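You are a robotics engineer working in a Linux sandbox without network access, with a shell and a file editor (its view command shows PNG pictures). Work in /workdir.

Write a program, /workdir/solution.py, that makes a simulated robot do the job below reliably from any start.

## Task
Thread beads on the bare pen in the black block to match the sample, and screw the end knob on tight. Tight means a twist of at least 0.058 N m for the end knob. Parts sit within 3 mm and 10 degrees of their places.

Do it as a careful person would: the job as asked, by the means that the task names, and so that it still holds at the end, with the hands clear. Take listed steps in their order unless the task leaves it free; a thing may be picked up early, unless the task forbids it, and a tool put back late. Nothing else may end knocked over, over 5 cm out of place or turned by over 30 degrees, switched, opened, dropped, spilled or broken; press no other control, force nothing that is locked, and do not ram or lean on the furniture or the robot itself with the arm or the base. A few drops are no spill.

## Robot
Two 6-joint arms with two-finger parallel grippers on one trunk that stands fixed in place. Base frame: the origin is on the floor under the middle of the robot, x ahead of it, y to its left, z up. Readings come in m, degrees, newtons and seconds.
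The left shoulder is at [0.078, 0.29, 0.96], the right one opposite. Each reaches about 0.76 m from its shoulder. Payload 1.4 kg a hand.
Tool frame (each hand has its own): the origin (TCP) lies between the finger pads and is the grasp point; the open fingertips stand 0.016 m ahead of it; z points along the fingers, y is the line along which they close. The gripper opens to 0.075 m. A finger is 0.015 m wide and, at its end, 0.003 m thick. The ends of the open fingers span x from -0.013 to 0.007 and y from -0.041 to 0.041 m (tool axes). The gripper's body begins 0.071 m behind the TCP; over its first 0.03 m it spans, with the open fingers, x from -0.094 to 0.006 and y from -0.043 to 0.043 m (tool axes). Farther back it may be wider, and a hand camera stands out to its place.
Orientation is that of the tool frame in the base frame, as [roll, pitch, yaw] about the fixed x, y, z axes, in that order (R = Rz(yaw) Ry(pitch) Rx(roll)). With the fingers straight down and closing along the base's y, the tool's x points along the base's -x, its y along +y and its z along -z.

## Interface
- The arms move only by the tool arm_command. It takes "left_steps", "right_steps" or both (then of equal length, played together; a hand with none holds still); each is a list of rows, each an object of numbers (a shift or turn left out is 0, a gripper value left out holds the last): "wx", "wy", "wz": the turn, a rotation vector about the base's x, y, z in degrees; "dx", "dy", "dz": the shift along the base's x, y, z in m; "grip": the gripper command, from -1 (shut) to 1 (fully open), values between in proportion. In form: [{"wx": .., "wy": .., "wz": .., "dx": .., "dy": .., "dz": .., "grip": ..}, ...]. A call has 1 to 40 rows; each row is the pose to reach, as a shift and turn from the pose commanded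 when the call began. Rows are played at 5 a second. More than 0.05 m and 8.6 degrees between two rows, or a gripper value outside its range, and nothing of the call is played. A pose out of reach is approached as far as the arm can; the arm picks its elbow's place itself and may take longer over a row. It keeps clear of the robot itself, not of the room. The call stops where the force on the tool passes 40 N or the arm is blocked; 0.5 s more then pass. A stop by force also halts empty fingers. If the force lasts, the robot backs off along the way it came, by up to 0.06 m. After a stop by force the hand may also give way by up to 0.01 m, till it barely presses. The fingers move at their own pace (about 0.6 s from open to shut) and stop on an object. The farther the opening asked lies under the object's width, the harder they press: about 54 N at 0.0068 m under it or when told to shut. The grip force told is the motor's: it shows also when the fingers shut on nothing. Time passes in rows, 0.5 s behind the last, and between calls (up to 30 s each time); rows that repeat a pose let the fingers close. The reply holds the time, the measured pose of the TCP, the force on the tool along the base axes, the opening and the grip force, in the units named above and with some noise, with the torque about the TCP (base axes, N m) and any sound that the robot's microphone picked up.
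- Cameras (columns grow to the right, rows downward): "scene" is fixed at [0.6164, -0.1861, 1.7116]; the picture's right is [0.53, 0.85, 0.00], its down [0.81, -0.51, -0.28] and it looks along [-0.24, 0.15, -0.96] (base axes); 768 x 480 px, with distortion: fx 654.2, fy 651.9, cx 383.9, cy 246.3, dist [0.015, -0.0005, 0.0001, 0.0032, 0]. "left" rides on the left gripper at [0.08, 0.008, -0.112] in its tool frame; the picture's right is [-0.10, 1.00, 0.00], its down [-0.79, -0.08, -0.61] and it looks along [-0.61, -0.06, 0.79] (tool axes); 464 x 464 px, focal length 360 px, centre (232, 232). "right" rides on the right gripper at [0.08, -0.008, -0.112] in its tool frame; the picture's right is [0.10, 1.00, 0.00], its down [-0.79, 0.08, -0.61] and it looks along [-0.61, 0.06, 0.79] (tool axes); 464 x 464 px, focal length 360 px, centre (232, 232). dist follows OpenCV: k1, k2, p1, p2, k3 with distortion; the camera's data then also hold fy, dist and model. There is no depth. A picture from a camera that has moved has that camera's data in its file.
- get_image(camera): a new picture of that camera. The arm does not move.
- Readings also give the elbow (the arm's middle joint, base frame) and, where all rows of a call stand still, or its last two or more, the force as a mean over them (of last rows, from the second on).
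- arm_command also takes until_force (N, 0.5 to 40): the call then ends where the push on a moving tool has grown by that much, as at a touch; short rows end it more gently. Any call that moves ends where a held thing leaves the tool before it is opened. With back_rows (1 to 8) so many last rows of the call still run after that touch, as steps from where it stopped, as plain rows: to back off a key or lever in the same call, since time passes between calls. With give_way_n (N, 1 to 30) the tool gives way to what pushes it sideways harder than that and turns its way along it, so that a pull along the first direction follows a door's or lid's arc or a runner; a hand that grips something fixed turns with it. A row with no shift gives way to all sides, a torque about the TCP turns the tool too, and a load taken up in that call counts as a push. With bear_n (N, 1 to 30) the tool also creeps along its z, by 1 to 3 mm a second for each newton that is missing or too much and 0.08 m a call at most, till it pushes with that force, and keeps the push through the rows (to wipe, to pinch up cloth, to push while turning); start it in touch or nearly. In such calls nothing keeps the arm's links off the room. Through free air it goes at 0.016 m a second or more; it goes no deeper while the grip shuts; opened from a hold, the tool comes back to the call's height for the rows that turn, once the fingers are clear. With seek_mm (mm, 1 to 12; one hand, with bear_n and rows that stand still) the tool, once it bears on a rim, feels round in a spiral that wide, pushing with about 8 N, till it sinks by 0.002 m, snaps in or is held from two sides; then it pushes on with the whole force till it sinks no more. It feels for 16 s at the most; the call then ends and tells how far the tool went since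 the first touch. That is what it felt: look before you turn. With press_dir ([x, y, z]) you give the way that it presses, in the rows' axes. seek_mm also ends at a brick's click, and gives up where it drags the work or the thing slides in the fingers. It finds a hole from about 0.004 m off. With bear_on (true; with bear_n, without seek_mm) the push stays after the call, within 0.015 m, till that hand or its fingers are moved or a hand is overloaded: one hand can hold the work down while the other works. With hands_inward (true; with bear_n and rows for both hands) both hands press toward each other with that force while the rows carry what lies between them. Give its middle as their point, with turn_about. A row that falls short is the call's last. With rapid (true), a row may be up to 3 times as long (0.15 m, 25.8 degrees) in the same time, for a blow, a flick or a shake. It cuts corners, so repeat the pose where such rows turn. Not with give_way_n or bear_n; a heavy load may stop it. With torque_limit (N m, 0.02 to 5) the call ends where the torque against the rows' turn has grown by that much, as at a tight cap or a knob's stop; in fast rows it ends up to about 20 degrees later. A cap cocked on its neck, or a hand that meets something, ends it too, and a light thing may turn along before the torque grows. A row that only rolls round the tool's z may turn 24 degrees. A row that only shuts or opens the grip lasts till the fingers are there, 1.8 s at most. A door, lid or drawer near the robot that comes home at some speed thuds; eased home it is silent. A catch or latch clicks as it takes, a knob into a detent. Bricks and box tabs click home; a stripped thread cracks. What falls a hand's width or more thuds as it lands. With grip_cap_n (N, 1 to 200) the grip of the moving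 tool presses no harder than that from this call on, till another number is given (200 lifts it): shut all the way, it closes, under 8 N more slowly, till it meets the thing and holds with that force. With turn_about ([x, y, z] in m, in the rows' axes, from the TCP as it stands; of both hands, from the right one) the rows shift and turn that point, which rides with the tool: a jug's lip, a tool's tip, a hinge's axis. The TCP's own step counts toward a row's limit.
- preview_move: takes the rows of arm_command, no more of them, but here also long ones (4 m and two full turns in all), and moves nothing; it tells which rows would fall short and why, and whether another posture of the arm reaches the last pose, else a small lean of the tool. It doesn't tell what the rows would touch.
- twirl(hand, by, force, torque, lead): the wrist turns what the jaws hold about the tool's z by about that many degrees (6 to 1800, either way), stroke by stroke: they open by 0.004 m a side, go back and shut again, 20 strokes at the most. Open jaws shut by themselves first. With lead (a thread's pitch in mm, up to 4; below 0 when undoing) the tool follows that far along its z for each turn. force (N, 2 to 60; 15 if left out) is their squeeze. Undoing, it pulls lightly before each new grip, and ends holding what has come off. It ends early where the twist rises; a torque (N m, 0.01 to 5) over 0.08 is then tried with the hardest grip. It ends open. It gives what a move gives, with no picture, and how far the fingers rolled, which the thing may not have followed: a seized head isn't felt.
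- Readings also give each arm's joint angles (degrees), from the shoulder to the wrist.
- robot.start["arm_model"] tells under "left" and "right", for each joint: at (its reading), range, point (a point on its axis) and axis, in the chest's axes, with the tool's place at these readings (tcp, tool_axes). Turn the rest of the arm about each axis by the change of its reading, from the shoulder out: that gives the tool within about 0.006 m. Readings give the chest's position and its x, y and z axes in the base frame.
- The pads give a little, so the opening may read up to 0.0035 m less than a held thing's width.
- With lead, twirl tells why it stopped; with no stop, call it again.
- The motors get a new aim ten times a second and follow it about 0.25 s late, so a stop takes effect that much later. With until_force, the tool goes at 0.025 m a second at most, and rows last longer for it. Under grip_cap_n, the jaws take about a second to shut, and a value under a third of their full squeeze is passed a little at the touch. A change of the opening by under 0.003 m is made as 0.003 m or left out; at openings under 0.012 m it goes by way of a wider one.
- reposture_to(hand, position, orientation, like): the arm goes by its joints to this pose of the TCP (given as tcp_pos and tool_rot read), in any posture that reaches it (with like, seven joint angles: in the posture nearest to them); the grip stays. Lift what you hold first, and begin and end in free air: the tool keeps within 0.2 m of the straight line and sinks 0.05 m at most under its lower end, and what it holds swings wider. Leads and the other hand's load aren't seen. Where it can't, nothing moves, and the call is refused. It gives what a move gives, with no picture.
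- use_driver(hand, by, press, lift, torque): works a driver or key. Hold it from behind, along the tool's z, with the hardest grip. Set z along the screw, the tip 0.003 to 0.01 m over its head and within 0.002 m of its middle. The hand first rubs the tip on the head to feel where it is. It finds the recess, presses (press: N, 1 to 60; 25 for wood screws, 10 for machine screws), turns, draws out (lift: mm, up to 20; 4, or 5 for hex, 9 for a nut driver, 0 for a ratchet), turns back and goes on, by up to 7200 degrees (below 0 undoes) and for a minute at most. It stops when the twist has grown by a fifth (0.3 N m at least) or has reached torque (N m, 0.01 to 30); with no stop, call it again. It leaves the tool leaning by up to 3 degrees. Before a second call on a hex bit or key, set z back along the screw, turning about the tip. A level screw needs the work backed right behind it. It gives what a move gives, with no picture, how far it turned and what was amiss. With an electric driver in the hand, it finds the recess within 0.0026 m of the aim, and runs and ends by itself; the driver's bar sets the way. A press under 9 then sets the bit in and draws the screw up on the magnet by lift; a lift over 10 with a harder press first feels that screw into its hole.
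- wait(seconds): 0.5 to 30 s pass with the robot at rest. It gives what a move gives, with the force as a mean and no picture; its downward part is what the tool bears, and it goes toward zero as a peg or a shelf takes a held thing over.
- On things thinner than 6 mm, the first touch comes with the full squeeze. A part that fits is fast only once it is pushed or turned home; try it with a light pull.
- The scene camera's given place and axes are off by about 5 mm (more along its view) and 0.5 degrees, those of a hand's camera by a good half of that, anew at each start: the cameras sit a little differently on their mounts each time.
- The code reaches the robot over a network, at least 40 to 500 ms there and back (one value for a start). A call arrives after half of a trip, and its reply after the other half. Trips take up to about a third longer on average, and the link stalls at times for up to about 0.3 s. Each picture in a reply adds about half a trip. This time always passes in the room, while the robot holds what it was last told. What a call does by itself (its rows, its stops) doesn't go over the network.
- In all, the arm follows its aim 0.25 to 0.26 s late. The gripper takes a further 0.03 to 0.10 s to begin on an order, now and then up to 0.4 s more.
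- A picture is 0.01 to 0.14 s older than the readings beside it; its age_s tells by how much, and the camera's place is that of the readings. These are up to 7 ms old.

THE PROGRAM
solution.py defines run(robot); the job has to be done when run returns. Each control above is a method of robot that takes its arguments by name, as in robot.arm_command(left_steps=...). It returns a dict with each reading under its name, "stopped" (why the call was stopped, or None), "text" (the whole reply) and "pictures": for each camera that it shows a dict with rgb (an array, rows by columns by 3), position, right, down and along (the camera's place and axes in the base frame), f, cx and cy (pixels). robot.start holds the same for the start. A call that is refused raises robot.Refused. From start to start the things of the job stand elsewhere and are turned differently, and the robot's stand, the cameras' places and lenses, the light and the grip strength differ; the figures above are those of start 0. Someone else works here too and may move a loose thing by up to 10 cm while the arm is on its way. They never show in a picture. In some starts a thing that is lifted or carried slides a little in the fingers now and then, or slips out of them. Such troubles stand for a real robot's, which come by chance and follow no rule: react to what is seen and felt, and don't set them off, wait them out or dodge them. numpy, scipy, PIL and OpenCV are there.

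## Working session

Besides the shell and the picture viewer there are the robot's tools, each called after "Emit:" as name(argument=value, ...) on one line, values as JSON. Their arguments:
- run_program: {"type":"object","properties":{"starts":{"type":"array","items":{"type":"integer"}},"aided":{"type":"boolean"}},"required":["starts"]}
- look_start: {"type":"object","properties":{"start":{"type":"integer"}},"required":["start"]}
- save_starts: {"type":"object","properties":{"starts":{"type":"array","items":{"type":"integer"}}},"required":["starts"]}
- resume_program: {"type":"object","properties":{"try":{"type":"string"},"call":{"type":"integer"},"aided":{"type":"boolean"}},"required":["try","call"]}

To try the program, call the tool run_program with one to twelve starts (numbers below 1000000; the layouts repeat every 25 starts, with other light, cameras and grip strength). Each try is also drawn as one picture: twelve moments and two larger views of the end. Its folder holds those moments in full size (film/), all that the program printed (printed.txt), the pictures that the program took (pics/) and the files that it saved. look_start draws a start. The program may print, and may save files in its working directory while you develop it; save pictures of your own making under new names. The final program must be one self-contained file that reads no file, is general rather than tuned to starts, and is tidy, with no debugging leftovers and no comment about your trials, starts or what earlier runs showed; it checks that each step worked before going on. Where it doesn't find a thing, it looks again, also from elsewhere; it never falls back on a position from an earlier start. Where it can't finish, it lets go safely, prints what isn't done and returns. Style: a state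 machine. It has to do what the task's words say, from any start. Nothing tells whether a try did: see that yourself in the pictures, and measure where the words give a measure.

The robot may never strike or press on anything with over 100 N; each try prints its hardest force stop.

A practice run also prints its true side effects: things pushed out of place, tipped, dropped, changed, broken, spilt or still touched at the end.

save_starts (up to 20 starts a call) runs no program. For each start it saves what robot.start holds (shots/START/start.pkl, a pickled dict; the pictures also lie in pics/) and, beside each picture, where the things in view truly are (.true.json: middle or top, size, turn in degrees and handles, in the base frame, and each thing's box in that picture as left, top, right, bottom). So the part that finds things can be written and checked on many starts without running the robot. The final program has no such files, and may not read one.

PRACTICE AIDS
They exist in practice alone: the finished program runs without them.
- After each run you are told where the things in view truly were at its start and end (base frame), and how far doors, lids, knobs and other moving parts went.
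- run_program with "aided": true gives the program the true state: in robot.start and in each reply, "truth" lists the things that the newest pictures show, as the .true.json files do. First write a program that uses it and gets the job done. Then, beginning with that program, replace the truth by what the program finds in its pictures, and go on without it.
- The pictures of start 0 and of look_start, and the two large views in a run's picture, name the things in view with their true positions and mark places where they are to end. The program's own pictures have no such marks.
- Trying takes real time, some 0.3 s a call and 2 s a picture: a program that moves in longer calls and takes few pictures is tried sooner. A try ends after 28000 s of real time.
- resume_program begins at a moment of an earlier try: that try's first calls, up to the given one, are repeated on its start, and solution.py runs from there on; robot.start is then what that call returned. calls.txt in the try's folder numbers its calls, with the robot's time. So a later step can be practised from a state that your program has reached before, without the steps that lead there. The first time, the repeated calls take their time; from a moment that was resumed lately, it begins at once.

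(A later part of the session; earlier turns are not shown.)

```bash
cd /workdir && sed -n 1,420p solution.py
```

```text
"""Thread beads on the bare pen to match the sample, and screw the end knob on tight.

Both hand cameras first survey the table, which also calibrates the arms. Each part is then
picked under its hand's camera and lined up over the rod while the other hand watches from the
side. The knob is screwed on by swinging the hand about the rod until the wrist feels it tight.

Lengths are in metres and angles in radians. A "read" pose is what the motors report; every
other pose is a true one, in a frame whose table top lies at TABLE.
"""
from collections import Counter, namedtuple
from itertools import product

import cv2
import numpy as np
from scipy.spatial.transform import Rotation

MM, DEG = 1e-3, np.pi / 180
UP = np.array([0.0, 0.0, 1.0])
TABLE = 0.74
CRUISE = TABLE + 0.21                      # fingertip height that clears the pen and the sample
BOARD, BLOCK = 10 * MM, 48 * MM            # the heights of a pin board and of a pen's block
COLLAR, TIP = TABLE + 80 * MM, TABLE + 158 * MM    # where the pen's rod begins and ends
ROD = 1.5 * MM                             # its radius
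TIGHT = 0.058                              # N m
OPEN, AJAR = 75 * MM, 34 * MM              # gripper openings
CORNER = np.array([5, 0, 16]) * MM         # between the fingertips' corners on the camera's side, tool frame
HEEL = np.array([-6, 0, 16]) * MM          # and between their other corners
NAIL = np.array([-1, 3.5, 12]) * MM        # on the back of a shut fingertip


class Trouble(Exception):
    """A step did not work out."""


# ---------------------------------------------------------------- geometry

class Pose(namedtuple("Pose", "p R")):
    """A position and its axes (columns)."""

    def at(self, local):
        return self.p + np.asarray(local) @ self.R.T

    def local(self, point):
        return (np.asarray(point) - self.p) @ self.R

    def moved(self, shift):
        return Pose(self.p + shift, self.R)

    def times(self, other):
        return Pose(self.at(other.p), self.R @ other.R)

    def inverse(self):
        return Pose(-self.p @ self.R, self.R.T)


def norm(v):
    return np.linalg.norm(v, axis=-1)


def unit(v):
    return v / np.linalg.norm(v, axis=-1, keepdims=True)


def flat(v):
    return v * np.array([1.0, 1.0, 0.0])


def wrap(angle, period=2 * np.pi):
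    return (angle + period / 2) % period - period / 2


def skew(v):
    return np.array([[0, -v[2], v[1]], [v[2], 0, -v[0]], [-v[1], v[0], 0]])


def turn(vector):
    return cv2.Rodrigues(np.asarray(vector, float))[0]


def turn_between(start, end):
    return Rotation.from_matrix(end @ start.T).as_rotvec()


def damped(matrix, wanted, damping):
    return np.linalg.solve(matrix.T @ matrix + damping * np.eye(matrix.shape[1]), matrix.T @ wanted)


def heading(azimuth):
    return np.array([np.cos(azimuth), np.sin(azimuth), 0.0])


def azimuth_of(v):
    return np.arctan2(v[1], v[0])


def hand_pose(point, azimuth, tilt, offset=CORNER, roll=0.0):
    """The pose that puts `offset` (tool frame) at `point`, fingers leaning toward `azimuth`."""
    axes = turn(UP * azimuth) @ turn([0, np.pi - tilt, 0]) @ turn(UP * roll)
    return Pose(point - axes @ offset, axes)


# ---------------------------------------------------------------- arms

# Balls (x, y, z, radius) that cover the hand, in the tool frame. A finger's y counts from its pad,
# and the camera's balls are given in its own frame.
FINGER_BALLS = np.array([[3, 1.5, 14, 2], [-5, 1.5, 14, 2], [1, 3, 4, 3.5], [-9, 3, 4, 3.5],
                         [0, 5, -8, 5], [-15, 5, -8, 5], [-2, 8, -24, 8], [-23, 8, -24, 8],
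                         [-7, 14, -50, 14], [-38, 14, -50, 14], [1, 15, -36, 4], [1, 21, -48, 4]]) * MM
BODY_BALLS = np.array([*product((-9, -32, -56, -79), (-28, 0, 28), [-86], [18]), (-44, 0, -130, 35),
                       (-44, 0, -175, 35), (20, 0, -135, 10), (50, 0, -127, 10)]) * MM
CAMERA_BALLS = np.array([*product((-10.5, 10.5), (-10.5, 10.5), (-22, -3), [3]), (0, 0, -12, 13)]) * MM
FINGER_END = np.array([*product((-6, 5.5), (0, 2), [16.5]), *product((-21, 2.5), (0, 8.5), [-4])]) * MM
FINGERS = 2 * len(FINGER_BALLS)
HAND = FINGERS + len(BODY_BALLS) + len(CAMERA_BALLS)
GAZE = np.array([-0.375, 0, 0.927])        # the middle of a hand camera's free view, tool frame


class Arm:
    """One arm: its kinematics, its calibration and its latest readings."""

    JOINTS = [0, 1, 3, 4, 5, 6]
    SQUARE = np.array([0, 0, 90, 90, 90, 0]) * DEG       # upper arm up, forearm level, hand down
    STRAIGHT = 15 * DEG                                  # the elbow of the stretched arm
    DRAG = np.array([0.3, 0.63, 0.6, 0.42, 0.35, 0.42]) * DEG       # a joint trails its aim by this
    PLAY = -np.array([0.17, 0.03, 0.01, 0.02, 0.07, 0.04]) * DEG    # and a link its motor by this
    STIFFNESS = np.array([80, 80, 80, 40, 25, 25])                  # of the motors, N m per radian
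    # Calibration: joint offsets, sag per N m, base shift, base tilt, camera turn.
    EXPECTED = np.r_[np.zeros(6), np.array([0, 0.06, 0, 0.4, 1, 1]) * DEG, np.zeros(8)]
    SPREAD = np.r_[np.array([1, 1, 1, 3, 3, 3, 0.001, 0.06, 0.04, 0.15, 0.4, 0.5]) * DEG,
                   np.array([15, 8, 8]) * MM, np.array([0.5, 1, 0.3, 0.3, 0.3]) * DEG]

    def __init__(self, name, start):
        model, chest = start["arm_model"][name], np.array(start["chest position"])
        self.name = name
        self.inward = -1 if name == "left" else 1
        self.rest = np.radians(model["at"])[self.JOINTS]
        self.limits = np.radians(model["range"])[self.JOINTS]
        self.pivots = np.array(model["point"])[self.JOINTS] + chest
        self.axes = unit(np.array(model["axis"])[self.JOINTS])
        self.tool = Pose(model["tcp"] + chest, turn(turn_between(np.eye(3), np.transpose(model["tool_axes"]))))
        pivots, _, tool = self.chain(self.SQUARE)
        wrist = np.r_[pivots[5, :2], pivots[4, 2]]
        self.base = pivots[0]
        self.links = np.diff(np.vstack([pivots[:4], wrist])[:, [2, 0]], axis=0) @ [1, 1j]
        self.wrist = tool.local(wrist)
        self.errors = self.EXPECTED.copy()
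        self.q, self.sense = self.rest, np.zeros(6)
        self.update(start)
        self.aim, self.landed = self.q, False
        self.table_colour = None
        self.given_mount = self.read.inverse().times(given_camera(start["pictures"][name]))
        self.tips = self.given_mount.local(CORNER)         # the fingertips, in the camera's frame

    def update(self, reply, aims=()):
        """Take new readings; the aims on the way there tell on which side each joint's play lies."""
        axes = Rotation.from_euler("xyz", reply[self.name + "_tool_rot"], degrees=True).as_matrix()
        self.read = Pose(np.array(reply[self.name + "_tcp_pos"]), axes)
        self.width = reply[self.name + "_gripper_width"]
        q = self.joints(self.read)
        if q is None or q[2] < self.STRAIGHT + 5 * DEG:
            q = np.radians(reply[self.name + "_joint angles"])[self.JOINTS]
        for aim, slack in [(aim, 2 * self.DRAG) for aim in aims] + [(q, 0)]:
            dragged = np.clip(self.q, aim - slack, aim + slack)
            self.q, self.sense = dragged, np.clip(self.sense + (dragged - self.q) / (0.17 * DEG), -1, 1)

    def chain(self, q):
        """The joints' pivots and axes and the tool's pose at joint angles q."""
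        frame, pivots, axes = Pose(np.zeros(3), np.eye(3)), [], []
        for pivot, axis, angle in zip(self.pivots, self.axes, q - self.rest):
            pivots.append(frame.at(pivot))
            axes.append(frame.R @ axis)
            step = turn(axis * angle)
            frame = frame.times(Pose(pivot - step @ pivot, step))
        return np.array(pivots), np.array(axes), frame.times(self.tool)

    def joints(self, pose):
        """The joint angles of a read pose, or None if the arm cannot stretch to it."""
        wrist = pose.at(self.wrist) - self.base
        yaw = azimuth_of(wrist)
        axes = turn(-UP * yaw) @ pose.R * [-1, 1, -1]
        pitch, swing, roll = Rotation.from_matrix(axes).as_euler("YXZ")
        shoulder, upper, fore, drop = self.links        # in the arm's plane: up + i * outward
        reach = wrist[2] + 1j * norm(wrist[:2]) - shoulder - drop * np.exp(1j * pitch)
        bend = (abs(reach) ** 2 - abs(upper) ** 2 - abs(fore) ** 2) / (2 * abs(upper) * abs(fore))
        if abs(bend) > 1:
            return None
        elbow = np.arccos(bend) - np.angle(fore / upper)
        lift = np.angle(reach / (upper + fore * np.exp(1j * elbow)))
        angles = [self.inward * yaw, lift, elbow, pitch - lift - elbow, -self.inward * swing, -self.inward * roll]
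        return self.SQUARE + wrap(np.array(angles))

    def gravity(self, q):
        """The weight's torque on each joint."""
        pivots, axes, tool = self.chain(q)
        centres = np.array([(pivots[1] + pivots[2]) / 2, (pivots[2] + pivots[3]) / 2,
                            pivots[4], pivots[5], tool.at([-0.04, 0, -0.1])])
        weights = np.triu(np.tile([13.7, 9.8, 4.4, 3.9, 6.9], (6, 1)), -1)
        return np.einsum("jk,jki,ji->j", weights, np.cross(UP, centres - pivots[:, None]), axes)

    def deflection(self, load):
        return self.errors[:6] + self.errors[6:12] * load

    def footing(self):
        tilt = turn(np.r_[self.errors[15:17], 0])
        return Pose(self.base - tilt @ self.base + self.errors[12:15], tilt)

    def mount(self):
        """The camera's true pose in the tool frame."""
        axes = turn(self.errors[17:20]) @ self.given_mount.R
        return Pose(CORNER - axes @ self.tips, axes)

    def true_pose(self, q, sense=0, read=None):
        """Where the tool truly is at joint readings q; a read pose adds its finer digits."""
        pose = self.footing().times(self.chain(q + self.deflection(self.gravity(q)) + self.PLAY * sense)[2])
        return pose if read is None else pose.times(self.chain(q)[2].inverse().times(read))

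    @property
    def pose(self):
        return self.true_pose(self.q, self.sense, self.read)

    def twists(self, view):
        """How each calibration error shifts (rows 0-2) and turns (rows 3-5) a view's camera."""
        pivots, axes, _ = self.chain(view.q)
        eye = view.camera.p
        joints = np.c_[np.cross(axes, eye - pivots), axes].T
        tilt = np.r_[-skew(eye - self.base), np.eye(3)][:, :2]
        mount = np.r_[-skew(eye - view.tool.at(CORNER)), np.eye(3)] @ view.tool.R
        return np.c_[joints, joints * self.gravity(view.q), np.eye(6, 3), tilt, mount]

    def solve(self, pose, spare=4 * DEG):
        """The joint readings that give a true pose, or None if it is not well within reach."""
        q = self.joints(self.footing().inverse().times(pose))
        if q is None:
            return None
        q = q - self.deflection(self.gravity(q))
        inside = np.all((q > self.limits[:, 0] + spare) & (q < self.limits[:, 1] - spare))
        return q if inside and q[2] > self.STRAIGHT + 5 * DEG + spare else None

    def change(self, shift):
        """The change of the joints that shifts the tool a little."""
        start, q = self.chain(self.q)[2], self.q
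        for _ in range(3):
            pivots, axes, tool = self.chain(q)
            miss = np.r_[start.p + shift - tool.p, turn_between(tool.R, start.R)]
            q = q + damped(np.c_[np.cross(axes, tool.p - pivots), axes].T, miss, 2e-4)
        return q - self.q

    def push(self, force):
        """How far the aim has to lead the joints for the tool to push with a force."""
        pivots, axes, tool = self.chain(self.q)
        return np.cross(axes, tool.p - pivots) @ force / self.STIFFNESS

    def run_up(self, q):
        """A change that moves every joint but the last, and lifts the fingertips straight up."""
        pivots, axes, tool = self.chain(q)
        levers, wrist = np.cross(axes, tool.at(CORNER) - pivots).T, np.array([-3, 3.7, 0]) * DEG
        return np.r_[damped(levers[:, :3], 22 * MM * UP - levers[:, 3:] @ wrist, 5e-4), wrist]

    def fall(self, offset):
        """How a point of the tool moves per radian of the shoulder."""
        return (self.true_pose(self.q + 0.01 * np.eye(6)[1]).at(offset) - self.true_pose(self.q).at(offset)) / 0.01

    def crossing(self, offset, height):
        """Where a point of the tool passes a height if only the shoulder turns."""
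        point, fall = self.pose.at(offset), self.fall(offset)
        return point + fall * (height - point[2]) / fall[2]

    def balls(self, q, width):
        """Balls (x, y, z, radius) that cover the arm, the fingers first."""
        pivots, axes, tool = self.chain(q + self.deflection(self.gravity(q)))
        finger = FINGER_BALLS + [0, width / 2, 0, 0]
        camera = np.c_[self.given_mount.at(CAMERA_BALLS[:, :3]), CAMERA_BALLS[:, 3]]
        hand = np.vstack([finger, finger * [1, -1, 1, 1], BODY_BALLS, camera])
        centres = np.vstack([tool.at(hand[:, :3]), tool.at(self.wrist) - 0.07 * axes[4],
                             np.linspace(pivots[3], pivots[2], 7), np.linspace(pivots[2], pivots[1], 6)[1:]])
        return np.c_[self.footing().at(centres), np.r_[hand[:, 3], np.full(len(centres) - len(hand), 0.04)]]

    def bearing(self, point):
        return azimuth_of(point - self.base)

    def distance(self, point):
        return norm(flat(point - self.base))

    def home(self, bearing=-5 * DEG):
        """A high pose near the shoulder; bearings count toward the other arm."""
        azimuth = bearing * self.inward
        return hand_pose(flat(self.base) + 0.22 * heading(azimuth) + (CRUISE + 0.06) * UP, azimuth, 15 * DEG)

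    def perch(self, bearing):
        """A pose so high that the other arm can work under it."""
        azimuth = bearing * self.inward
        return hand_pose(flat(self.base) + 0.38 * heading(azimuth) + (TABLE + 0.56) * UP, azimuth, 70 * DEG)

    def facing(self, target, azimuth, tilt, distance):
        """A pose whose camera sees a target from a distance, just past the fingertips."""
        return hand_pose(target, azimuth, tilt, offset=self.given_mount.p + distance * GAZE)


def given_camera(picture):
    return Pose(np.array(picture["position"]), np.c_[picture["right"], picture["down"], picture["along"]])


class Rig:
    """Moves the two arms and takes their pictures."""

    LEVERS = np.array([0.76, 0.76, 0.55, 0.3, 0.2, 0.02])    # bounds on the TCP's way per radian
    EASINGS = sorted(product(np.arange(0, 0.12, 0.003), np.arange(0, 45, 4) * DEG), key=lambda e: e[0] + 0.3 * e[1])

    def __init__(self, robot):
        self.robot = robot
        self.arms = [Arm(name, robot.start) for name in ("left", "right")]
        self.ground = Ground()
        self.towers = []                # balls that cover the pen and the sample

    def anchor(self, arm):
        """Command the arm to where it stands, so that its aim is known exactly."""
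        orientation = Rotation.from_matrix(arm.read.R).as_euler("xyz", degrees=True)
        reply = self.robot.reposture_to(hand=arm.name, position=arm.read.p.tolist(), orientation=orientation.tolist(),
                                        like=np.insert(arm.q / DEG, 2, 0).tolist())
        arm.aim = arm.q
        arm.update(reply)

    def other(self, arm):
        return self.arms[arm is self.arms[0]]

    def look(self, arm):
        return View(arm, self.robot.get_image(camera=arm.name)["pictures"][arm.name])

    def steps(self, start, path):
        """A joint path, divided so finely that each step makes one row."""
        steps = []
        for end in path:
            way = abs(end - start)
            count = int(max(way @ self.LEVERS / 0.048, way.sum() / (8.4 * DEG))) + 1
            steps += list(np.linspace(start, end, count + 1)[1:])
            start = end
        return steps

    def move(self, arm, path, opening=None, **options):
        """Lead the arm's aim along a joint path and let it come to rest."""
        steps, arm.landed = self.steps(arm.aim, [*path, path[-1]]), False
        while steps:
            batch, steps = steps[:40], steps[40:]
            start, rows = arm.chain(arm.aim)[2], []
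            for q in batch:
                tool = arm.chain(q)[2]
                values = np.r_[tool.p - start.p, turn_between(start.R, tool.R) / DEG]
                rows.append(dict(zip(("dx", "dy", "dz", "wx", "wy", "wz"), values.tolist())))
                if opening is not None:
                    rows[-1]["grip"] = float(np.clip(2 * opening / OPEN - 1, -1, 1))
            reply = self.robot.arm_command(**{arm.name + "_steps": rows}, **options)
            arm.update(reply, batch)
            self.other(arm).update(reply)
            arm.aim = batch[-1]
            if reply["stopped"] or "out of reach" in reply["text"] or norm(tool.p - arm.read.p) > 0.04:
                raise Trouble(f"the {arm.name} arm stopped: {reply['stopped'] or 'it fell short'}")

    def grip(self, arm, opening, force=200):
        self.move(arm, [arm.aim] * 2, opening, grip_cap_n=force)

    def mean_twist(self, arm, count):
        """The torque on the resting tool about the vertical, as the mean of some readings."""
        return np.mean([self.robot.wait(seconds=0.5)[arm.name + "_ft_torque"][2] for _ in range(count)])

    def follow(self, arm, path, opening=None):
        """Take the joints themselves along a path, aiming ahead of it by their drag."""
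        steps = np.array([arm.q] + self.steps(arm.q, path))
        lead, aims = np.clip(arm.aim - arm.q, -arm.DRAG, arm.DRAG), []
        for step, change in zip(steps[1:], np.diff(steps, axis=0)):
            lead = np.clip(lead + 4 * change, -arm.DRAG, arm.DRAG)
            aims.append(step + lead)
        self.move(arm, aims, opening)

    def joints(self, arm, pose):
        q = arm.solve(pose, 0)
        if q is None:
            raise Trouble(f"a move is out of the {arm.name} arm's reach")
        return q

    def line(self, arm, start, end):
        """Joint angles along the straight way between two true poses."""
        swing = turn_between(start.R, end.R)
        count = int(max(norm(end.p - start.p) / 0.02, norm(swing) / (6 * DEG))) + 1
        return [self.joints(arm, Pose(start.p + part * (end.p - start.p), turn(part * swing) @ start.R))
                for part in np.arange(1, count + 1) / count]

    def climb(self, arm, pose):
        """Joint angles from a true pose up to cruising height; the hand draws back or leans as it must."""
        height, outward, path = max(0, CRUISE - pose.at(CORNER)[2]), heading(arm.bearing(pose.p)), []
        back, axis = outward * np.sign(0.3 - arm.distance(pose.p)), np.cross(outward, UP)
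        for lift in np.linspace(0, height, int(height / 0.02) + 2):
            ways = (arm.solve(Pose(pose.p + lift * UP + shift * back, turn(lean * axis) @ pose.R), 2 * DEG * (lift > 0))
                    for shift, lean in self.EASINGS)
            path.append(next((q for q in ways if q is not None), None))
            if path[-1] is None:
                raise Trouble(f"a move is out of the {arm.name} arm's reach")
        return path

    def can_descend(self, arm, pose, opening):
        """Whether the hand can come down to a true pose past everything that stands."""
        try:
            return all(self.ground.room(arm.balls(q, opening), self.towers) > 0 for q in self.climb(arm, pose)[2:])
        except Trouble:
            return False

    def rise(self, arm):
        if arm.pose.at(CORNER)[2] < CRUISE - 5 * MM:
            self.follow(arm, self.climb(arm, arm.pose)[1:])

    def gap(self, arm, q, width, other_q=None):
        """The room between this arm at q and the other one."""
        other = self.other(arm)
        return gap_between(arm.balls(q, width), other.balls(other.q if other_q is None else other_q, other.width))

    def travel(self, arm, goal, opening=None):
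        """Go up, across and down to a true pose, clear of the other arm."""
        rise, fall = self.climb(arm, arm.pose)[1:], self.climb(arm, goal)[::-1]
        for via in [[]] + [[arm.solve(arm.home(bearing * DEG))] for bearing in (-5, 25)]:
            across = self.steps(rise[-1], via + fall[:1])
            rooms = [min(self.gap(arm, q, arm.width) - 0.012, self.ground.room(arm.balls(q, arm.width), self.towers))
```

Emit:
run_program(starts=[600,601,602,603,604,605,606,607,608,609,610,611])

```text
start 600: the program ran to its end; ended at 2041 s after 908 calls; force stops 0; side effects: none; picture: runs/053_start600/film.png
truly, at the start (base frame, m): gold spacer bead middle [0.407, 0.001, 0.744], turned -122.0 degrees; purple round bead middle [0.354, 0.098, 0.747], turned -84.0 degrees; white faceted bead middle [0.394, 0.229, 0.745], turned 21.0 degrees; pink melon bead middle [0.329, -0.196, 0.748], turned -31.0 degrees; teal round bead middle [0.395, 0.051, 0.747], turned 114.0 degrees; gold spacer bead middle [0.665, 0.108, 0.744], turned -4.0 degrees; end knob middle [0.352, -0.078, 0.748], turned -58.0 degrees; sample stand middle [0.487, 0.229, 0.823], turned -75.0 degrees; pin board middle [0.479, 0.14, 0.747], turned -90.0 degrees; pin board middle [0.479, -0.12, 0.747], turned -90.0 degrees; bare pen middle [0.511, 0.01, 0.822], turned -90.0 degrees; sliding lid middle [0.466, 0.412, 0.749], turned 0.0 degrees; yellow round bead middle [0.557, 0.14, 0.757], turned -90.0 degrees; blue faceted bead middle [0.505, -0.12, 0.755], turned -90.0 degrees; pen block middle [0.511, 0.01, 0.764], turned -90.0 degrees
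truly, at the end (base frame, m): gold spacer bead middle [0.511, 0.009, 0.824], turned -139.0 degrees; purple round bead middle [0.511, 0.009, 0.835], turned -109.0 degrees; white faceted bead middle [0.511, 0.009, 0.847], turned -28.0 degrees; pink melon bead middle [0.512, 0.009, 0.86], turned -22.0 degrees; teal round bead middle [0.512, 0.009, 0.876], turned 88.0 degrees; gold spacer bead middle [0.512, 0.009, 0.887], turned -48.0 degrees; end knob middle [0.512, 0.01, 0.898], turned -132.0 degrees
sample: gold, purple, white, pink, teal, gold, knob
the gold is on the rod
the purple is on the rod
the white is on the rod
the pink is on the rod
align: the teal did not go onto the rod
the teal is on the rod
the gold is on the rod
the knob is on the rod
the knob's twist is -0.009 N m
the knob's twist is 0.047 N m
the knob's twist is 0.052 N m
the knob's twist is 0.065 N m
the knob's twist is 0.068 N m
the knob's twist is 0.086 N m
done: the beads match the sample and the knob is tight

start 601: the program ran to its end; ended at 2003 s after 902 calls; force stops 0; side effects: none; picture: runs/053_start601/film.png
truly, at the start (base frame, m): gold spacer bead middle [0.355, 0.029, 0.744], turned 132.0 degrees; purple round bead middle [0.339, -0.129, 0.747], turned -64.0 degrees; white faceted bead middle [0.38, -0.061, 0.745], turned 146.0 degrees; pink melon bead middle [0.601, -0.033, 0.748], turned -105.0 degrees; teal round bead middle [0.446, 0.017, 0.747], turned -159.0 degrees; gold spacer bead middle [0.409, -0.229, 0.744], turned 81.0 degrees; end knob middle [0.678, -0.039, 0.748], turned -51.0 degrees; bare pen middle [0.511, -0.04, 0.822], turned -90.0 degrees; pin board middle [0.479, -0.17, 0.747], turned -90.0 degrees; blue faceted bead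 middle [0.505, -0.17, 0.755], turned -90.0 degrees; pen block middle [0.511, -0.04, 0.764], turned -90.0 degrees; pin board middle [0.479, 0.09, 0.747], turned -90.0 degrees; yellow round bead middle [0.557, 0.09, 0.757], turned -90.0 degrees; sliding lid middle [0.466, 0.362, 0.749], turned 0.0 degrees; sample stand middle [0.632, 0.181, 0.823], turned -101.0 degrees
truly, at the end (base frame, m): gold spacer bead middle [0.512, -0.038, 0.824], turned 109.0 degrees; purple round bead middle [0.512, -0.039, 0.835], turned -71.0 degrees; white faceted bead middle [0.512, -0.039, 0.847], turned 130.0 degrees; pink melon bead middle [0.512, -0.039, 0.86], turned -89.0 degrees; teal round bead middle [0.512, -0.039, 0.876], turned 171.0 degrees; gold spacer bead middle [0.512, -0.039, 0.887], turned 119.0 degrees; end knob middle [0.512, -0.038, 0.898], turned -117.0 degrees
sample: gold, purple, white, pink, teal, gold, knob
the gold is on the rod
the purple is on the rod
the white is on the rod
the pink is on the rod
the teal is on the rod
the gold is on the rod
the knob is on the rod
the knob's twist is 0.001 N m
the knob's twist is 0.013 N m
the knob's twist is 0.062 N m
the knob's twist is 0.055 N m
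the knob's twist is 0.065 N m
the knob's twist is 0.079 N m
the knob's twist is 0.092 N m
done: the beads match the sample and the knob is tight

start 602: the program ran to its end; ended at 2274 s after 950 calls; force stops 0; side effects: none; picture: runs/053_start602/film.png
truly, at the start (base frame, m): gold spacer bead middle [0.271, -0.001, 0.744], turned 160.0 degrees; purple round bead middle [0.276, 0.064, 0.747], turned 37.0 degrees; white faceted bead middle [0.346, -0.12, 0.745], turned 10.0 degrees; pink melon bead middle [0.291, -0.22, 0.748], turned 38.0 degrees; teal round bead middle [0.376, -0.075, 0.747], turned -141.0 degrees; gold spacer bead middle [0.603, -0.096, 0.744], turned -130.0 degrees; end knob middle [0.434, 0.038, 0.748], turned -144.0 degrees; pin board middle [0.429, -0.17, 0.747], turned -90.0 degrees; bare pen middle [0.461, -0.04, 0.822], turned -90.0 degrees; blue faceted bead middle [0.455, -0.17, 0.755], turned -90.0 degrees; pin board middle [0.429, 0.09, 0.747], turned -90.0 degrees; pen block middle [0.461, -0.04, 0.764], turned -90.0 degrees; yellow round bead middle [0.507, 0.09, 0.757], turned -90.0 degrees; sample stand middle [0.566, 0.192, 0.823], turned -55.0 degrees; sliding lid middle [0.416, 0.362, 0.749], turned 0.0 degrees
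truly, at the end (base frame, m): gold spacer bead middle [0.462, -0.039, 0.887], turned 136.0 degrees; purple round bead middle [0.462, -0.039, 0.835], turned 13.0 degrees; white faceted bead middle [0.463, -0.039, 0.847], turned 11.0 degrees; pink melon bead middle [0.462, -0.039, 0.86], turned 32.0 degrees; teal round bead middle [0.462, -0.039, 0.876], turned -137.0 degrees; gold spacer bead middle [0.462, -0.039, 0.824], turned -104.0 degrees; end knob middle [0.462, -0.039, 0.898], turned 87.0 degrees
sample: gold, purple, white, pink, teal, gold, knob
the gold is on the rod
the purple is on the rod
pick: the white is no longer where it was
the white is on the rod
the pink is on the rod
the teal is on the rod
the gold is on the rod
align: the part does not line up with the rod
the knob is on the rod
the knob's twist is 0.025 N m
the knob's twist is 0.048 N m
the knob's twist is 0.059 N m
the knob's twist is 0.066 N m
the knob's twist is 0.081 N m
the knob's twist is 0.086 N m
done: the beads match the sample and the knob is tight

start 603: the program ran to its end; ended at 1998 s after 876 calls; force stops 0; side effects: none; picture: runs/053_start603/film.png
truly, at the start (base frame, m): gold spacer bead middle [0.586, -0.136, 0.744], turned -146.0 degrees; purple round bead middle [0.538, 0.203, 0.747], turned 83.0 degrees; white faceted bead middle [0.439, -0.036, 0.745], turned 118.0 degrees; pink melon bead middle [0.443, 0.07, 0.748], turned 35.0 degrees; teal round bead middle [0.41, 0.029, 0.747], turned 28.0 degrees; gold spacer bead middle [0.489, -0.034, 0.744], turned 12.0 degrees; end knob middle [0.525, 0.027, 0.748], turned -166.0 degrees; pin board middle [0.416, 0.19, 0.747], turned -45.0 degrees; bare pen middle [0.531, 0.121,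 0.822], turned -45.0 degrees; yellow round bead middle [0.472, 0.245, 0.757], turned -45.0 degrees; pen block middle [0.531, 0.121, 0.764], turned -45.0 degrees; sample stand middle [0.475, 0.35, 0.823], turned -49.0 degrees; sliding lid middle [0.215, 0.373, 0.749], turned 45.0 degrees; pin board middle [0.6, 0.006, 0.747], turned -45.0 degrees; blue faceted bead middle [0.619, 0.025, 0.755], turned -45.0 degrees
truly, at the end (base frame, m): gold spacer bead middle [0.532, 0.12, 0.887], turned -126.0 degrees; purple round bead middle [0.531, 0.12, 0.835], turned 34.0 degrees; white faceted bead middle [0.532, 0.12, 0.847], turned 88.0 degrees; pink melon bead middle [0.532, 0.12, 0.86], turned -8.0 degrees; teal round bead middle [0.532, 0.12, 0.876], turned -10.0 degrees; gold spacer bead middle [0.531, 0.12, 0.824], turned -14.0 degrees; end knob middle [0.532, 0.12, 0.898], turned 33.0 degrees
sample: gold, purple, white, pink, teal, gold, knob
the gold is on the rod
the purple is on the rod
the white is on the rod
the pink is on the rod
the teal is on the rod
the gold is on the rod
align: the top bead is not in its place
the knob is on the rod
the knob's twist is 0.062 N m
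the knob's twist is 0.055 N m
the knob's twist is 0.073 N m
the knob's twist is 0.082 N m
done: the beads match the sample and the knob is tight

start 604: the program ran to its end; ended at 2031 s after 846 calls; force stops 0; side effects: none; picture: runs/053_start604/film.png
truly, at the start (base frame, m): gold spacer bead middle [0.362, -0.196, 0.744], turned 24.0 degrees; purple round bead middle [0.293, 0.108, 0.747], turned -106.0 degrees; white faceted bead middle [0.281, 0.036, 0.745], turned -172.0 degrees; pink melon bead middle [0.38, 0.065, 0.748], turned -6.0 degrees; teal round bead middle [0.424, 0.299, 0.747], turned -112.0 degrees; gold spacer bead middle [0.402, 0.141, 0.744], turned 85.0 degrees; end knob middle [0.558, -0.045, 0.748], turned 156.0 degrees; bare pen middle [0.461, 0.06, 0.822], turned -90.0 degrees; pin board middle [0.429, 0.19, 0.747], turned -90.0 degrees; pin board middle [0.429, -0.07, 0.747], turned -90.0 degrees; blue faceted bead middle [0.455, -0.07, 0.755], turned -90.0 degrees; pen block middle [0.461, 0.06, 0.764], turned -90.0 degrees; yellow round bead middle [0.507, 0.19, 0.757], turned -90.0 degrees; sample stand middle [0.614, 0.231, 0.823], turned -64.0 degrees; sliding lid middle [0.416, 0.462, 0.749], turned 0.0 degrees
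truly, at the end (base frame, m): gold spacer bead middle [0.461, 0.059, 0.824], turned 60.0 degrees; purple round bead middle [0.462, 0.059, 0.835], turned -109.0 degrees; white faceted bead middle [0.462, 0.059, 0.847], turned -168.0 degrees; pink melon bead middle [0.462, 0.059, 0.86], turned -27.0 degrees; teal round bead middle [0.462, 0.059, 0.876], turned -170.0 degrees; gold spacer bead middle [0.462, 0.059, 0.887], turned 87.0 degrees; end knob middle [0.462, 0.06, 0.898], turned 113.0 degrees
sample: gold, purple, white, pink, teal, gold, knob
pick: the fingers do not hold the gold
the gold is on the rod
the purple is on the rod
the white is on the rod
the pink is on the rod
the teal is on the rod
the gold is on the rod
the knob is on the rod
the knob's twist is 0.051 N m
the knob's twist is 0.069 N m
the knob's twist is 0.067 N m
the knob's twist is 0.076 N m
done: the beads match the sample and the knob is tight

start 605: the program ran to its end; ended at 1884 s after 826 calls; force stops 0; side effects: none; picture: runs/053_start605/film.png
truly, at the start (base frame, m): gold spacer bead middle [0.312, 0.256, 0.744], turned 74.0 degrees; purple round bead middle [0.34, 0.06, 0.747], turned 3.0 degrees; white faceted bead middle [0.564, -0.025, 0.745], turned 15.0 degrees; pink melon bead middle [0.243, -0.045, 0.748], turned -62.0 degrees; teal round bead middle [0.518, -0.003, 0.747], turned -174.0 degrees; gold spacer bead middle [0.383, 0.019, 0.744], turned -133.0 degrees; end knob middle [0.48, -0.144, 0.748], turned 179.0 degrees; bare pen middle [0.461, 0.06, 0.822], turned -90.0 degrees; pen block middle [0.461, 0.06, 0.764], turned -90.0 degrees; pin board middle [0.429, 0.19, 0.747], turned -90.0 degrees; pin board middle [0.429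, -0.07, 0.747], turned -90.0 degrees; blue faceted bead middle [0.455, -0.07, 0.755], turned -90.0 degrees; yellow round bead middle [0.507, 0.19, 0.757], turned -90.0 degrees; sample stand middle [0.411, 0.319, 0.823], turned -62.0 degrees; sliding lid middle [0.416, 0.462, 0.749], turned 0.0 degrees
truly, at the end (base frame, m): gold spacer bead middle [0.462, 0.058, 0.887], turned 67.0 degrees; purple round bead middle [0.462, 0.059, 0.835], turned -22.0 degrees; white faceted bead middle [0.462, 0.059, 0.847], turned 48.0 degrees; pink melon bead middle [0.462, 0.059, 0.86], turned -53.0 degrees; teal round bead middle [0.462, 0.058, 0.876], turned -179.0 degrees; gold spacer bead middle [0.462, 0.059, 0.824], turned -150.0 degrees; end knob middle [0.462, 0.059, 0.898], turned 115.0 degrees
sample: gold, purple, white, pink, teal, gold, knob
the gold is on the rod
the purple is on the rod
the white is on the rod
the pink is on the rod
the teal is on the rod
the gold is on the rod
the knob is on the rod
the knob's twist is 0.022 N m
the knob's twist is 0.056 N m
the knob's twist is 0.073 N m
the knob's twist is 0.063 N m
the knob's twist is 0.077 N m
done: the beads match the sample and the knob is tight

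start 606: the program ran to its end; ended at 2499 s after 1055 calls; force stops 0; side effects: none; picture: runs/053_start606/film.png
truly, at the start (base frame, m): gold spacer bead middle [0.436, 0.107, 0.744], turned 61.0 degrees; purple round bead middle [0.338, 0.128, 0.747], turned 28.0 degrees; white faceted bead middle [0.359, 0.07, 0.745], turned 133.0 degrees; pink melon bead middle [0.411, -0.137, 0.748], turned 125.0 degrees; teal round bead middle [0.314, -0.113, 0.747], turned 179.0 degrees; gold spacer bead middle [0.544, -0.015, 0.744], turned -180.0 degrees; end knob middle [0.353, -0.007, 0.748], turned -10.0 degrees; bare pen middle [0.511, 0.06, 0.822], turned -90.0 degrees; pin board middle [0.479, 0.19, 0.747], turned -90.0 degrees; pen block middle [0.511, 0.06, 0.764], turned -90.0 degrees; pin board middle [0.479, -0.07, 0.747], turned -90.0 degrees; sample stand middle [0.525, 0.276, 0.823], turned -95.0 degrees; blue faceted bead middle [0.505, -0.07, 0.755], turned -90.0 degrees; yellow round bead middle [0.557, 0.19, 0.757], turned -90.0 degrees; sliding lid middle [0.466, 0.462, 0.749], turned 0.0 degrees
truly, at the end (base frame, m): gold spacer bead middle [0.511, 0.059, 0.824], turned 65.0 degrees; purple round bead middle [0.511, 0.059, 0.835], turned 22.0 degrees; white faceted bead middle [0.511, 0.059, 0.847], turned 130.0 degrees; pink melon bead middle [0.511, 0.059, 0.86], turned 148.0 degrees; teal round bead middle [0.511, 0.059, 0.876], turned 169.0 degrees; gold spacer bead middle [0.511, 0.059, 0.887], turned 160.0 degrees; end knob middle [0.511, 0.059, 0.898], turned -75.0 degrees
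sample: gold, purple, white, pink, teal, gold, knob
the gold is on the rod
the purple is on the rod
the white is on the rod
the pink is on the rod
the teal is on the rod
the gold is on the rod
the knob is on the rod
the knob's twist is 0.014 N m
the knob's twist is 0.031 N m
the knob's twist is 0.027 N m
the knob's twist is 0.035 N m
the knob's twist is 0.047 N m
the knob's twist is 0.064 N m
the knob's twist is 0.084 N m
the knob's twist is 0.073 N m
done: the beads match the sample and the knob is tight

start 607: the program ran to its end; ended at 2525 s after 1021 calls; force stops 0; side effects: none; picture: runs/053_start607/film.png
truly, at the start (base frame, m): gold spacer bead middle [0.652, -0.031, 0.744], turned -115.0 degrees; purple round bead middle [0.438, -0.064, 0.747], turned 80.0 degrees; white faceted bead middle [0.368, 0.165, 0.745], turned 50.0 degrees; teal round bead middle [0.355, -0.054, 0.747], turned 56.0 degrees; gold spacer bead middle [0.401, 0.036, 0.744], turned -142.0 degrees; end knob middle [0.325, -0.117, 0.748], turned -27.0 degrees; sliding lid middle [0.466, 0.362, 0.749], turned 0.0 degrees; bare pen middle [0.511, -0.04, 0.822], turned -90.0 degrees; pin board middle [0.479, -0.17, 0.747], turned -90.0 degrees; wooden bead case middle [0.526, 0.58, 0.761], turned -90.0 degrees; pen block middle [0.511, -0.04, 0.764], turned -90.0 degrees; blue faceted bead middle [0.505, -0.17, 0.755], turned -90.0 degrees; pin board middle [0.479, 0.09, 0.747], turned -90.0 degrees
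truly, at the end (base frame, m): gold spacer bead middle [0.512, -0.039, 0.887], turned -100.0 degrees; purple round bead middle [0.513, -0.039, 0.835], turned 98.0 degrees; white faceted bead middle [0.512, -0.039, 0.847], turned 6.0 degrees; pink melon bead middle [0.512, -0.039, 0.86], turned -97.0 degrees; teal round bead middle [0.512, -0.039, 0.876], turned 37.0 degrees; gold spacer bead middle [0.513, -0.039, 0.824], turned -135.0 degrees; end knob middle [0.513, -0.039, 0.898], turned -149.0 degrees
sample: gold, purple, white, pink, teal, gold, knob
the gold is on the rod
pick: the purple is no longer where it was
the purple is on the rod
align: the part does not line up with the rod
align: the white did not go onto the rod
the white is on the rod
the pink is on the rod
the teal is on the rod
the gold is on the rod
align: the knob did not go onto the rod
the knob is on the rod
the knob's twist is 0.015 N m
the knob's twist is 0.036 N m
the knob's twist is 0.045 N m
the knob's twist is 0.063 N m
the knob's twist is 0.070 N m
the knob's twist is 0.077 N m
done: the beads match the sample and the knob is tight

start 608: the program ran to its end; ended at 2366 s after 856 calls; force stops 0; side effects: none; picture: runs/053_start608/film.png
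truly, at the start (base frame, m): gold spacer bead middle [0.33, -0.266, 0.744], turned -60.0 degrees; purple round bead middle [0.361, -0.303, 0.747], turned 173.0 degrees; white faceted bead middle [0.262, -0.255, 0.745], turned -122.0 degrees; pink melon bead middle [0.336, -0.146, 0.748], turned 110.0 degrees; teal round bead middle [0.2, -0.429, 0.747], turned 66.0 degrees; gold spacer bead middle [0.412, -0.032, 0.744], turned -76.0 degrees; end knob middle [0.286, -0.177, 0.748], turned -48.0 degrees; blue faceted bead middle [0.343, -0.371, 0.755], turned -135.0 degrees; pin board middle [0.325, -0.353, 0.747], turned -135.0 degrees; bare pen middle [0.439, -0.284, 0.822], turned -135.0 degrees; pen block middle [0.439, -0.284, 0.764], turned -135.0 degrees; yellow round bead middle [0.564, -0.224, 0.757], turned -135.0 degrees; pin board middle [0.508, -0.169, 0.747], turned -135.0 degrees
truly, at the end (base frame, m): gold spacer bead middle [0.441, -0.284, 0.887], turned -37.0 degrees; purple round bead middle [0.441, -0.284, 0.835], turned -124.0 degrees; white faceted bead middle [0.441, -0.284, 0.847], turned 6.0 degrees; pink melon bead middle [0.441, -0.284, 0.86], turned 141.0 degrees; teal round bead middle [0.441, -0.284, 0.876], turned -178.0 degrees; gold spacer bead middle [0.441, -0.284, 0.824], turned -47.0 degrees; end knob middle [0.441, -0.284, 0.898], turned -150.0 degrees
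sample: gold, purple, white, pink, teal, gold, knob
the gold is on the rod
the purple is on the rod
the white is on the rod
the pink is on the rod
the teal is on the rod
the gold is on the rod
the knob is on the rod
the knob's twist is 0.019 N m
the knob's twist is 0.025 N m
the knob's twist is 0.047 N m
the knob's twist is 0.060 N m
the knob's twist is 0.060 N m
the knob's twist is 0.071 N m
the knob's twist is 0.089 N m
done: the beads match the sample and the knob is tight

start 609: the program ran to its end; ended at 1991 s after 879 calls; force stops 0; side effects: none; picture: runs/053_start609/film.png
truly, at the start (base frame, m): gold spacer bead middle [0.555, -0.183, 0.744], turned 132.0 degrees; purple round bead middle [0.454, 0.133, 0.747], turned 79.0 degrees; white faceted bead middle [0.39, -0.138, 0.745], turned -135.0 degrees; pink melon bead middle [0.666, 0.044, 0.748], turned 155.0 degrees; teal round bead middle [0.374, 0.138, 0.747], turned 167.0 degrees; gold spacer bead middle [0.497, 0.056, 0.744], turned -125.0 degrees; end knob middle [0.462, 0.075, 0.748], turned -123.0 degrees; sliding lid middle [0.516, 0.462, 0.749], turned 0.0 degrees; sample stand middle [0.525, 0.319, 0.823], turned -71.0 degrees; pin board middle [0.529, -0.07, 0.747], turned -90.0 degrees; blue faceted bead middle [0.555, -0.07, 0.755], turned -90.0 degrees; bare pen middle [0.561, 0.06, 0.822], turned -90.0 degrees; pen block middle [0.561, 0.06, 0.764], turned -90.0 degrees
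truly, at the end (base frame, m): gold spacer bead middle [0.562, 0.059, 0.887], turned 171.0 degrees; purple round bead middle [0.562, 0.059, 0.835], turned -2.0 degrees; white faceted bead middle [0.562, 0.059, 0.847], turned -159.0 degrees; pink melon bead middle [0.562, 0.059, 0.86], turned 119.0 degrees; teal round bead middle [0.562, 0.059, 0.876], turned 114.0 degrees; gold spacer bead middle [0.562, 0.059, 0.824], turned -169.0 degrees; end knob middle [0.562, 0.059, 0.898], turned 78.0 degrees
sample: gold, purple, white, pink, teal, gold, knob
the gold is on the rod
the purple is on the rod
the white is on the rod
the pink is on the rod
the teal is on the rod
the gold is on the rod
the knob is on the rod
the knob's twist is -0.011 N m
the knob's twist is 0.009 N m
the knob's twist is 0.035 N m
the knob's twist is 0.055 N m
the knob's twist is 0.066 N m
the knob's twist is 0.084 N m
the knob's twist is 0.073 N m
done: the beads match the sample and the knob is tight

start 610: the program ran to its end; ended at 2376 s after 1044 calls; force stops 0; side effects: none; picture: runs/053_start610/film.png
truly, at the start (base frame, m): gold spacer bead middle [0.733, -0.039, 0.744], turned -95.0 degrees; purple round bead middle [0.38, 0.067, 0.747], turned 104.0 degrees; white faceted bead middle [0.482, 0.04, 0.745], turned -123.0 degrees; pink melon bead middle [0.469, -0.022, 0.748], turned -44.0 degrees; teal round bead middle [0.371, -0.079, 0.747], turned 6.0 degrees; gold spacer bead middle [0.661, 0.0, 0.744], turned -124.0 degrees; end knob middle [0.416, -0.056, 0.748], turned -157.0 degrees; pin board middle [0.529, -0.12, 0.747], turned -90.0 degrees; pin board middle [0.529, 0.14, 0.747], turned -90.0 degrees; blue faceted bead middle [0.555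, -0.12, 0.755], turned -90.0 degrees; bare pen middle [0.561, 0.01, 0.822], turned -90.0 degrees; pen block middle [0.561, 0.01, 0.764], turned -90.0 degrees; yellow round bead middle [0.607, 0.14, 0.757], turned -90.0 degrees; sample stand middle [0.605, 0.252, 0.823], turned -51.0 degrees; sliding lid middle [0.516, 0.412, 0.749], turned 0.0 degrees
truly, at the end (base frame, m): gold spacer bead middle [0.568, 0.013, 0.887], turned -112.0 degrees; purple round bead middle [0.568, 0.013, 0.835], turned 95.0 degrees; white faceted bead middle [0.568, 0.013, 0.847], turned -125.0 degrees; pink melon bead middle [0.569, 0.012, 0.86], turned -44.0 degrees; teal round bead middle [0.568, 0.013, 0.876], turned 4.0 degrees; gold spacer bead middle [0.568, 0.013, 0.824], turned -109.0 degrees; end knob middle [0.569, 0.013, 0.898], turned 98.0 degrees
sample: gold, purple, white, pink, teal, gold, knob
the gold is on the rod
the purple is on the rod
the white is on the rod
the pink is on the rod
the teal is on the rod
pick: the gold is no longer where it was
the gold is on the rod
the knob is on the rod
the knob's twist is 0.014 N m
the knob's twist is 0.026 N m
the knob's twist is 0.035 N m
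the knob's twist is 0.047 N m
the knob's twist is 0.066 N m
the knob's twist is 0.056 N m
the knob's twist is 0.056 N m
the knob's twist is 0.067 N m
the knob's twist is 0.074 N m
the knob's twist is 0.081 N m
done: the beads match the sample and the knob is tight

start 611: the program ran to its end; ended at 2533 s after 1108 calls; force stops 0; side effects: none; picture: runs/053_start611/film.png
truly, at the start (base frame, m): gold spacer bead middle [0.682, -0.056, 0.744], turned 156.0 degrees; purple round bead middle [0.36, -0.141, 0.747], turned -87.0 degrees; white faceted bead middle [0.388, -0.069, 0.745], turned 74.0 degrees; pink melon bead middle [0.677, 0.057, 0.748], turned -72.0 degrees; teal round bead middle [0.49, -0.252, 0.747], turned 58.0 degrees; gold spacer bead middle [0.469, -0.056, 0.744], turned 72.0 degrees; end knob middle [0.44, 0.055, 0.748], turned 84.0 degrees; sliding lid middle [0.516, 0.412, 0.749], turned 0.0 degrees; pin board middle [0.529, -0.12, 0.747], turned -90.0 degrees; blue faceted bead middle [0.555, -0.12, 0.755], turned -90.0 degrees; bare pen middle [0.561, 0.01, 0.822], turned -90.0 degrees; pen block middle [0.561, 0.01, 0.764], turned -90.0 degrees; wooden bead case middle [0.576, 0.63, 0.761], turned -90.0 degrees
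truly, at the end (base frame, m): gold spacer bead middle [0.562, 0.009, 0.824], turned -161.0 degrees; purple round bead middle [0.562, 0.009, 0.835], turned -59.0 degrees; white faceted bead middle [0.562, 0.009, 0.847], turned 93.0 degrees; pink melon bead middle [0.562, 0.009, 0.86], turned -120.0 degrees; teal round bead middle [0.562, 0.009, 0.876], turned 104.0 degrees; gold spacer bead middle [0.562, 0.009, 0.887], turned 112.0 degrees; end knob middle [0.562, 0.009, 0.898], turned 11.0 degrees
sample: gold, purple, white, pink, teal, gold, knob
pick: the gold is no longer where it was
the gold is on the rod
align: the part does not line up with the rod
the purple is on the rod
the white is on the rod
the pink is on the rod
the teal is on the rod
the gold is on the rod
the knob is on the rod
the knob's twist is 0.002 N m
the knob's twist is 0.025 N m
the knob's twist is 0.023 N m
the knob's twist is 0.048 N m
the knob's twist is 0.049 N m
the knob's twist is 0.053 N m
the knob's twist is 0.076 N m
the knob's twist is 0.084 N m
done: the beads match the sample and the knob is tight
```

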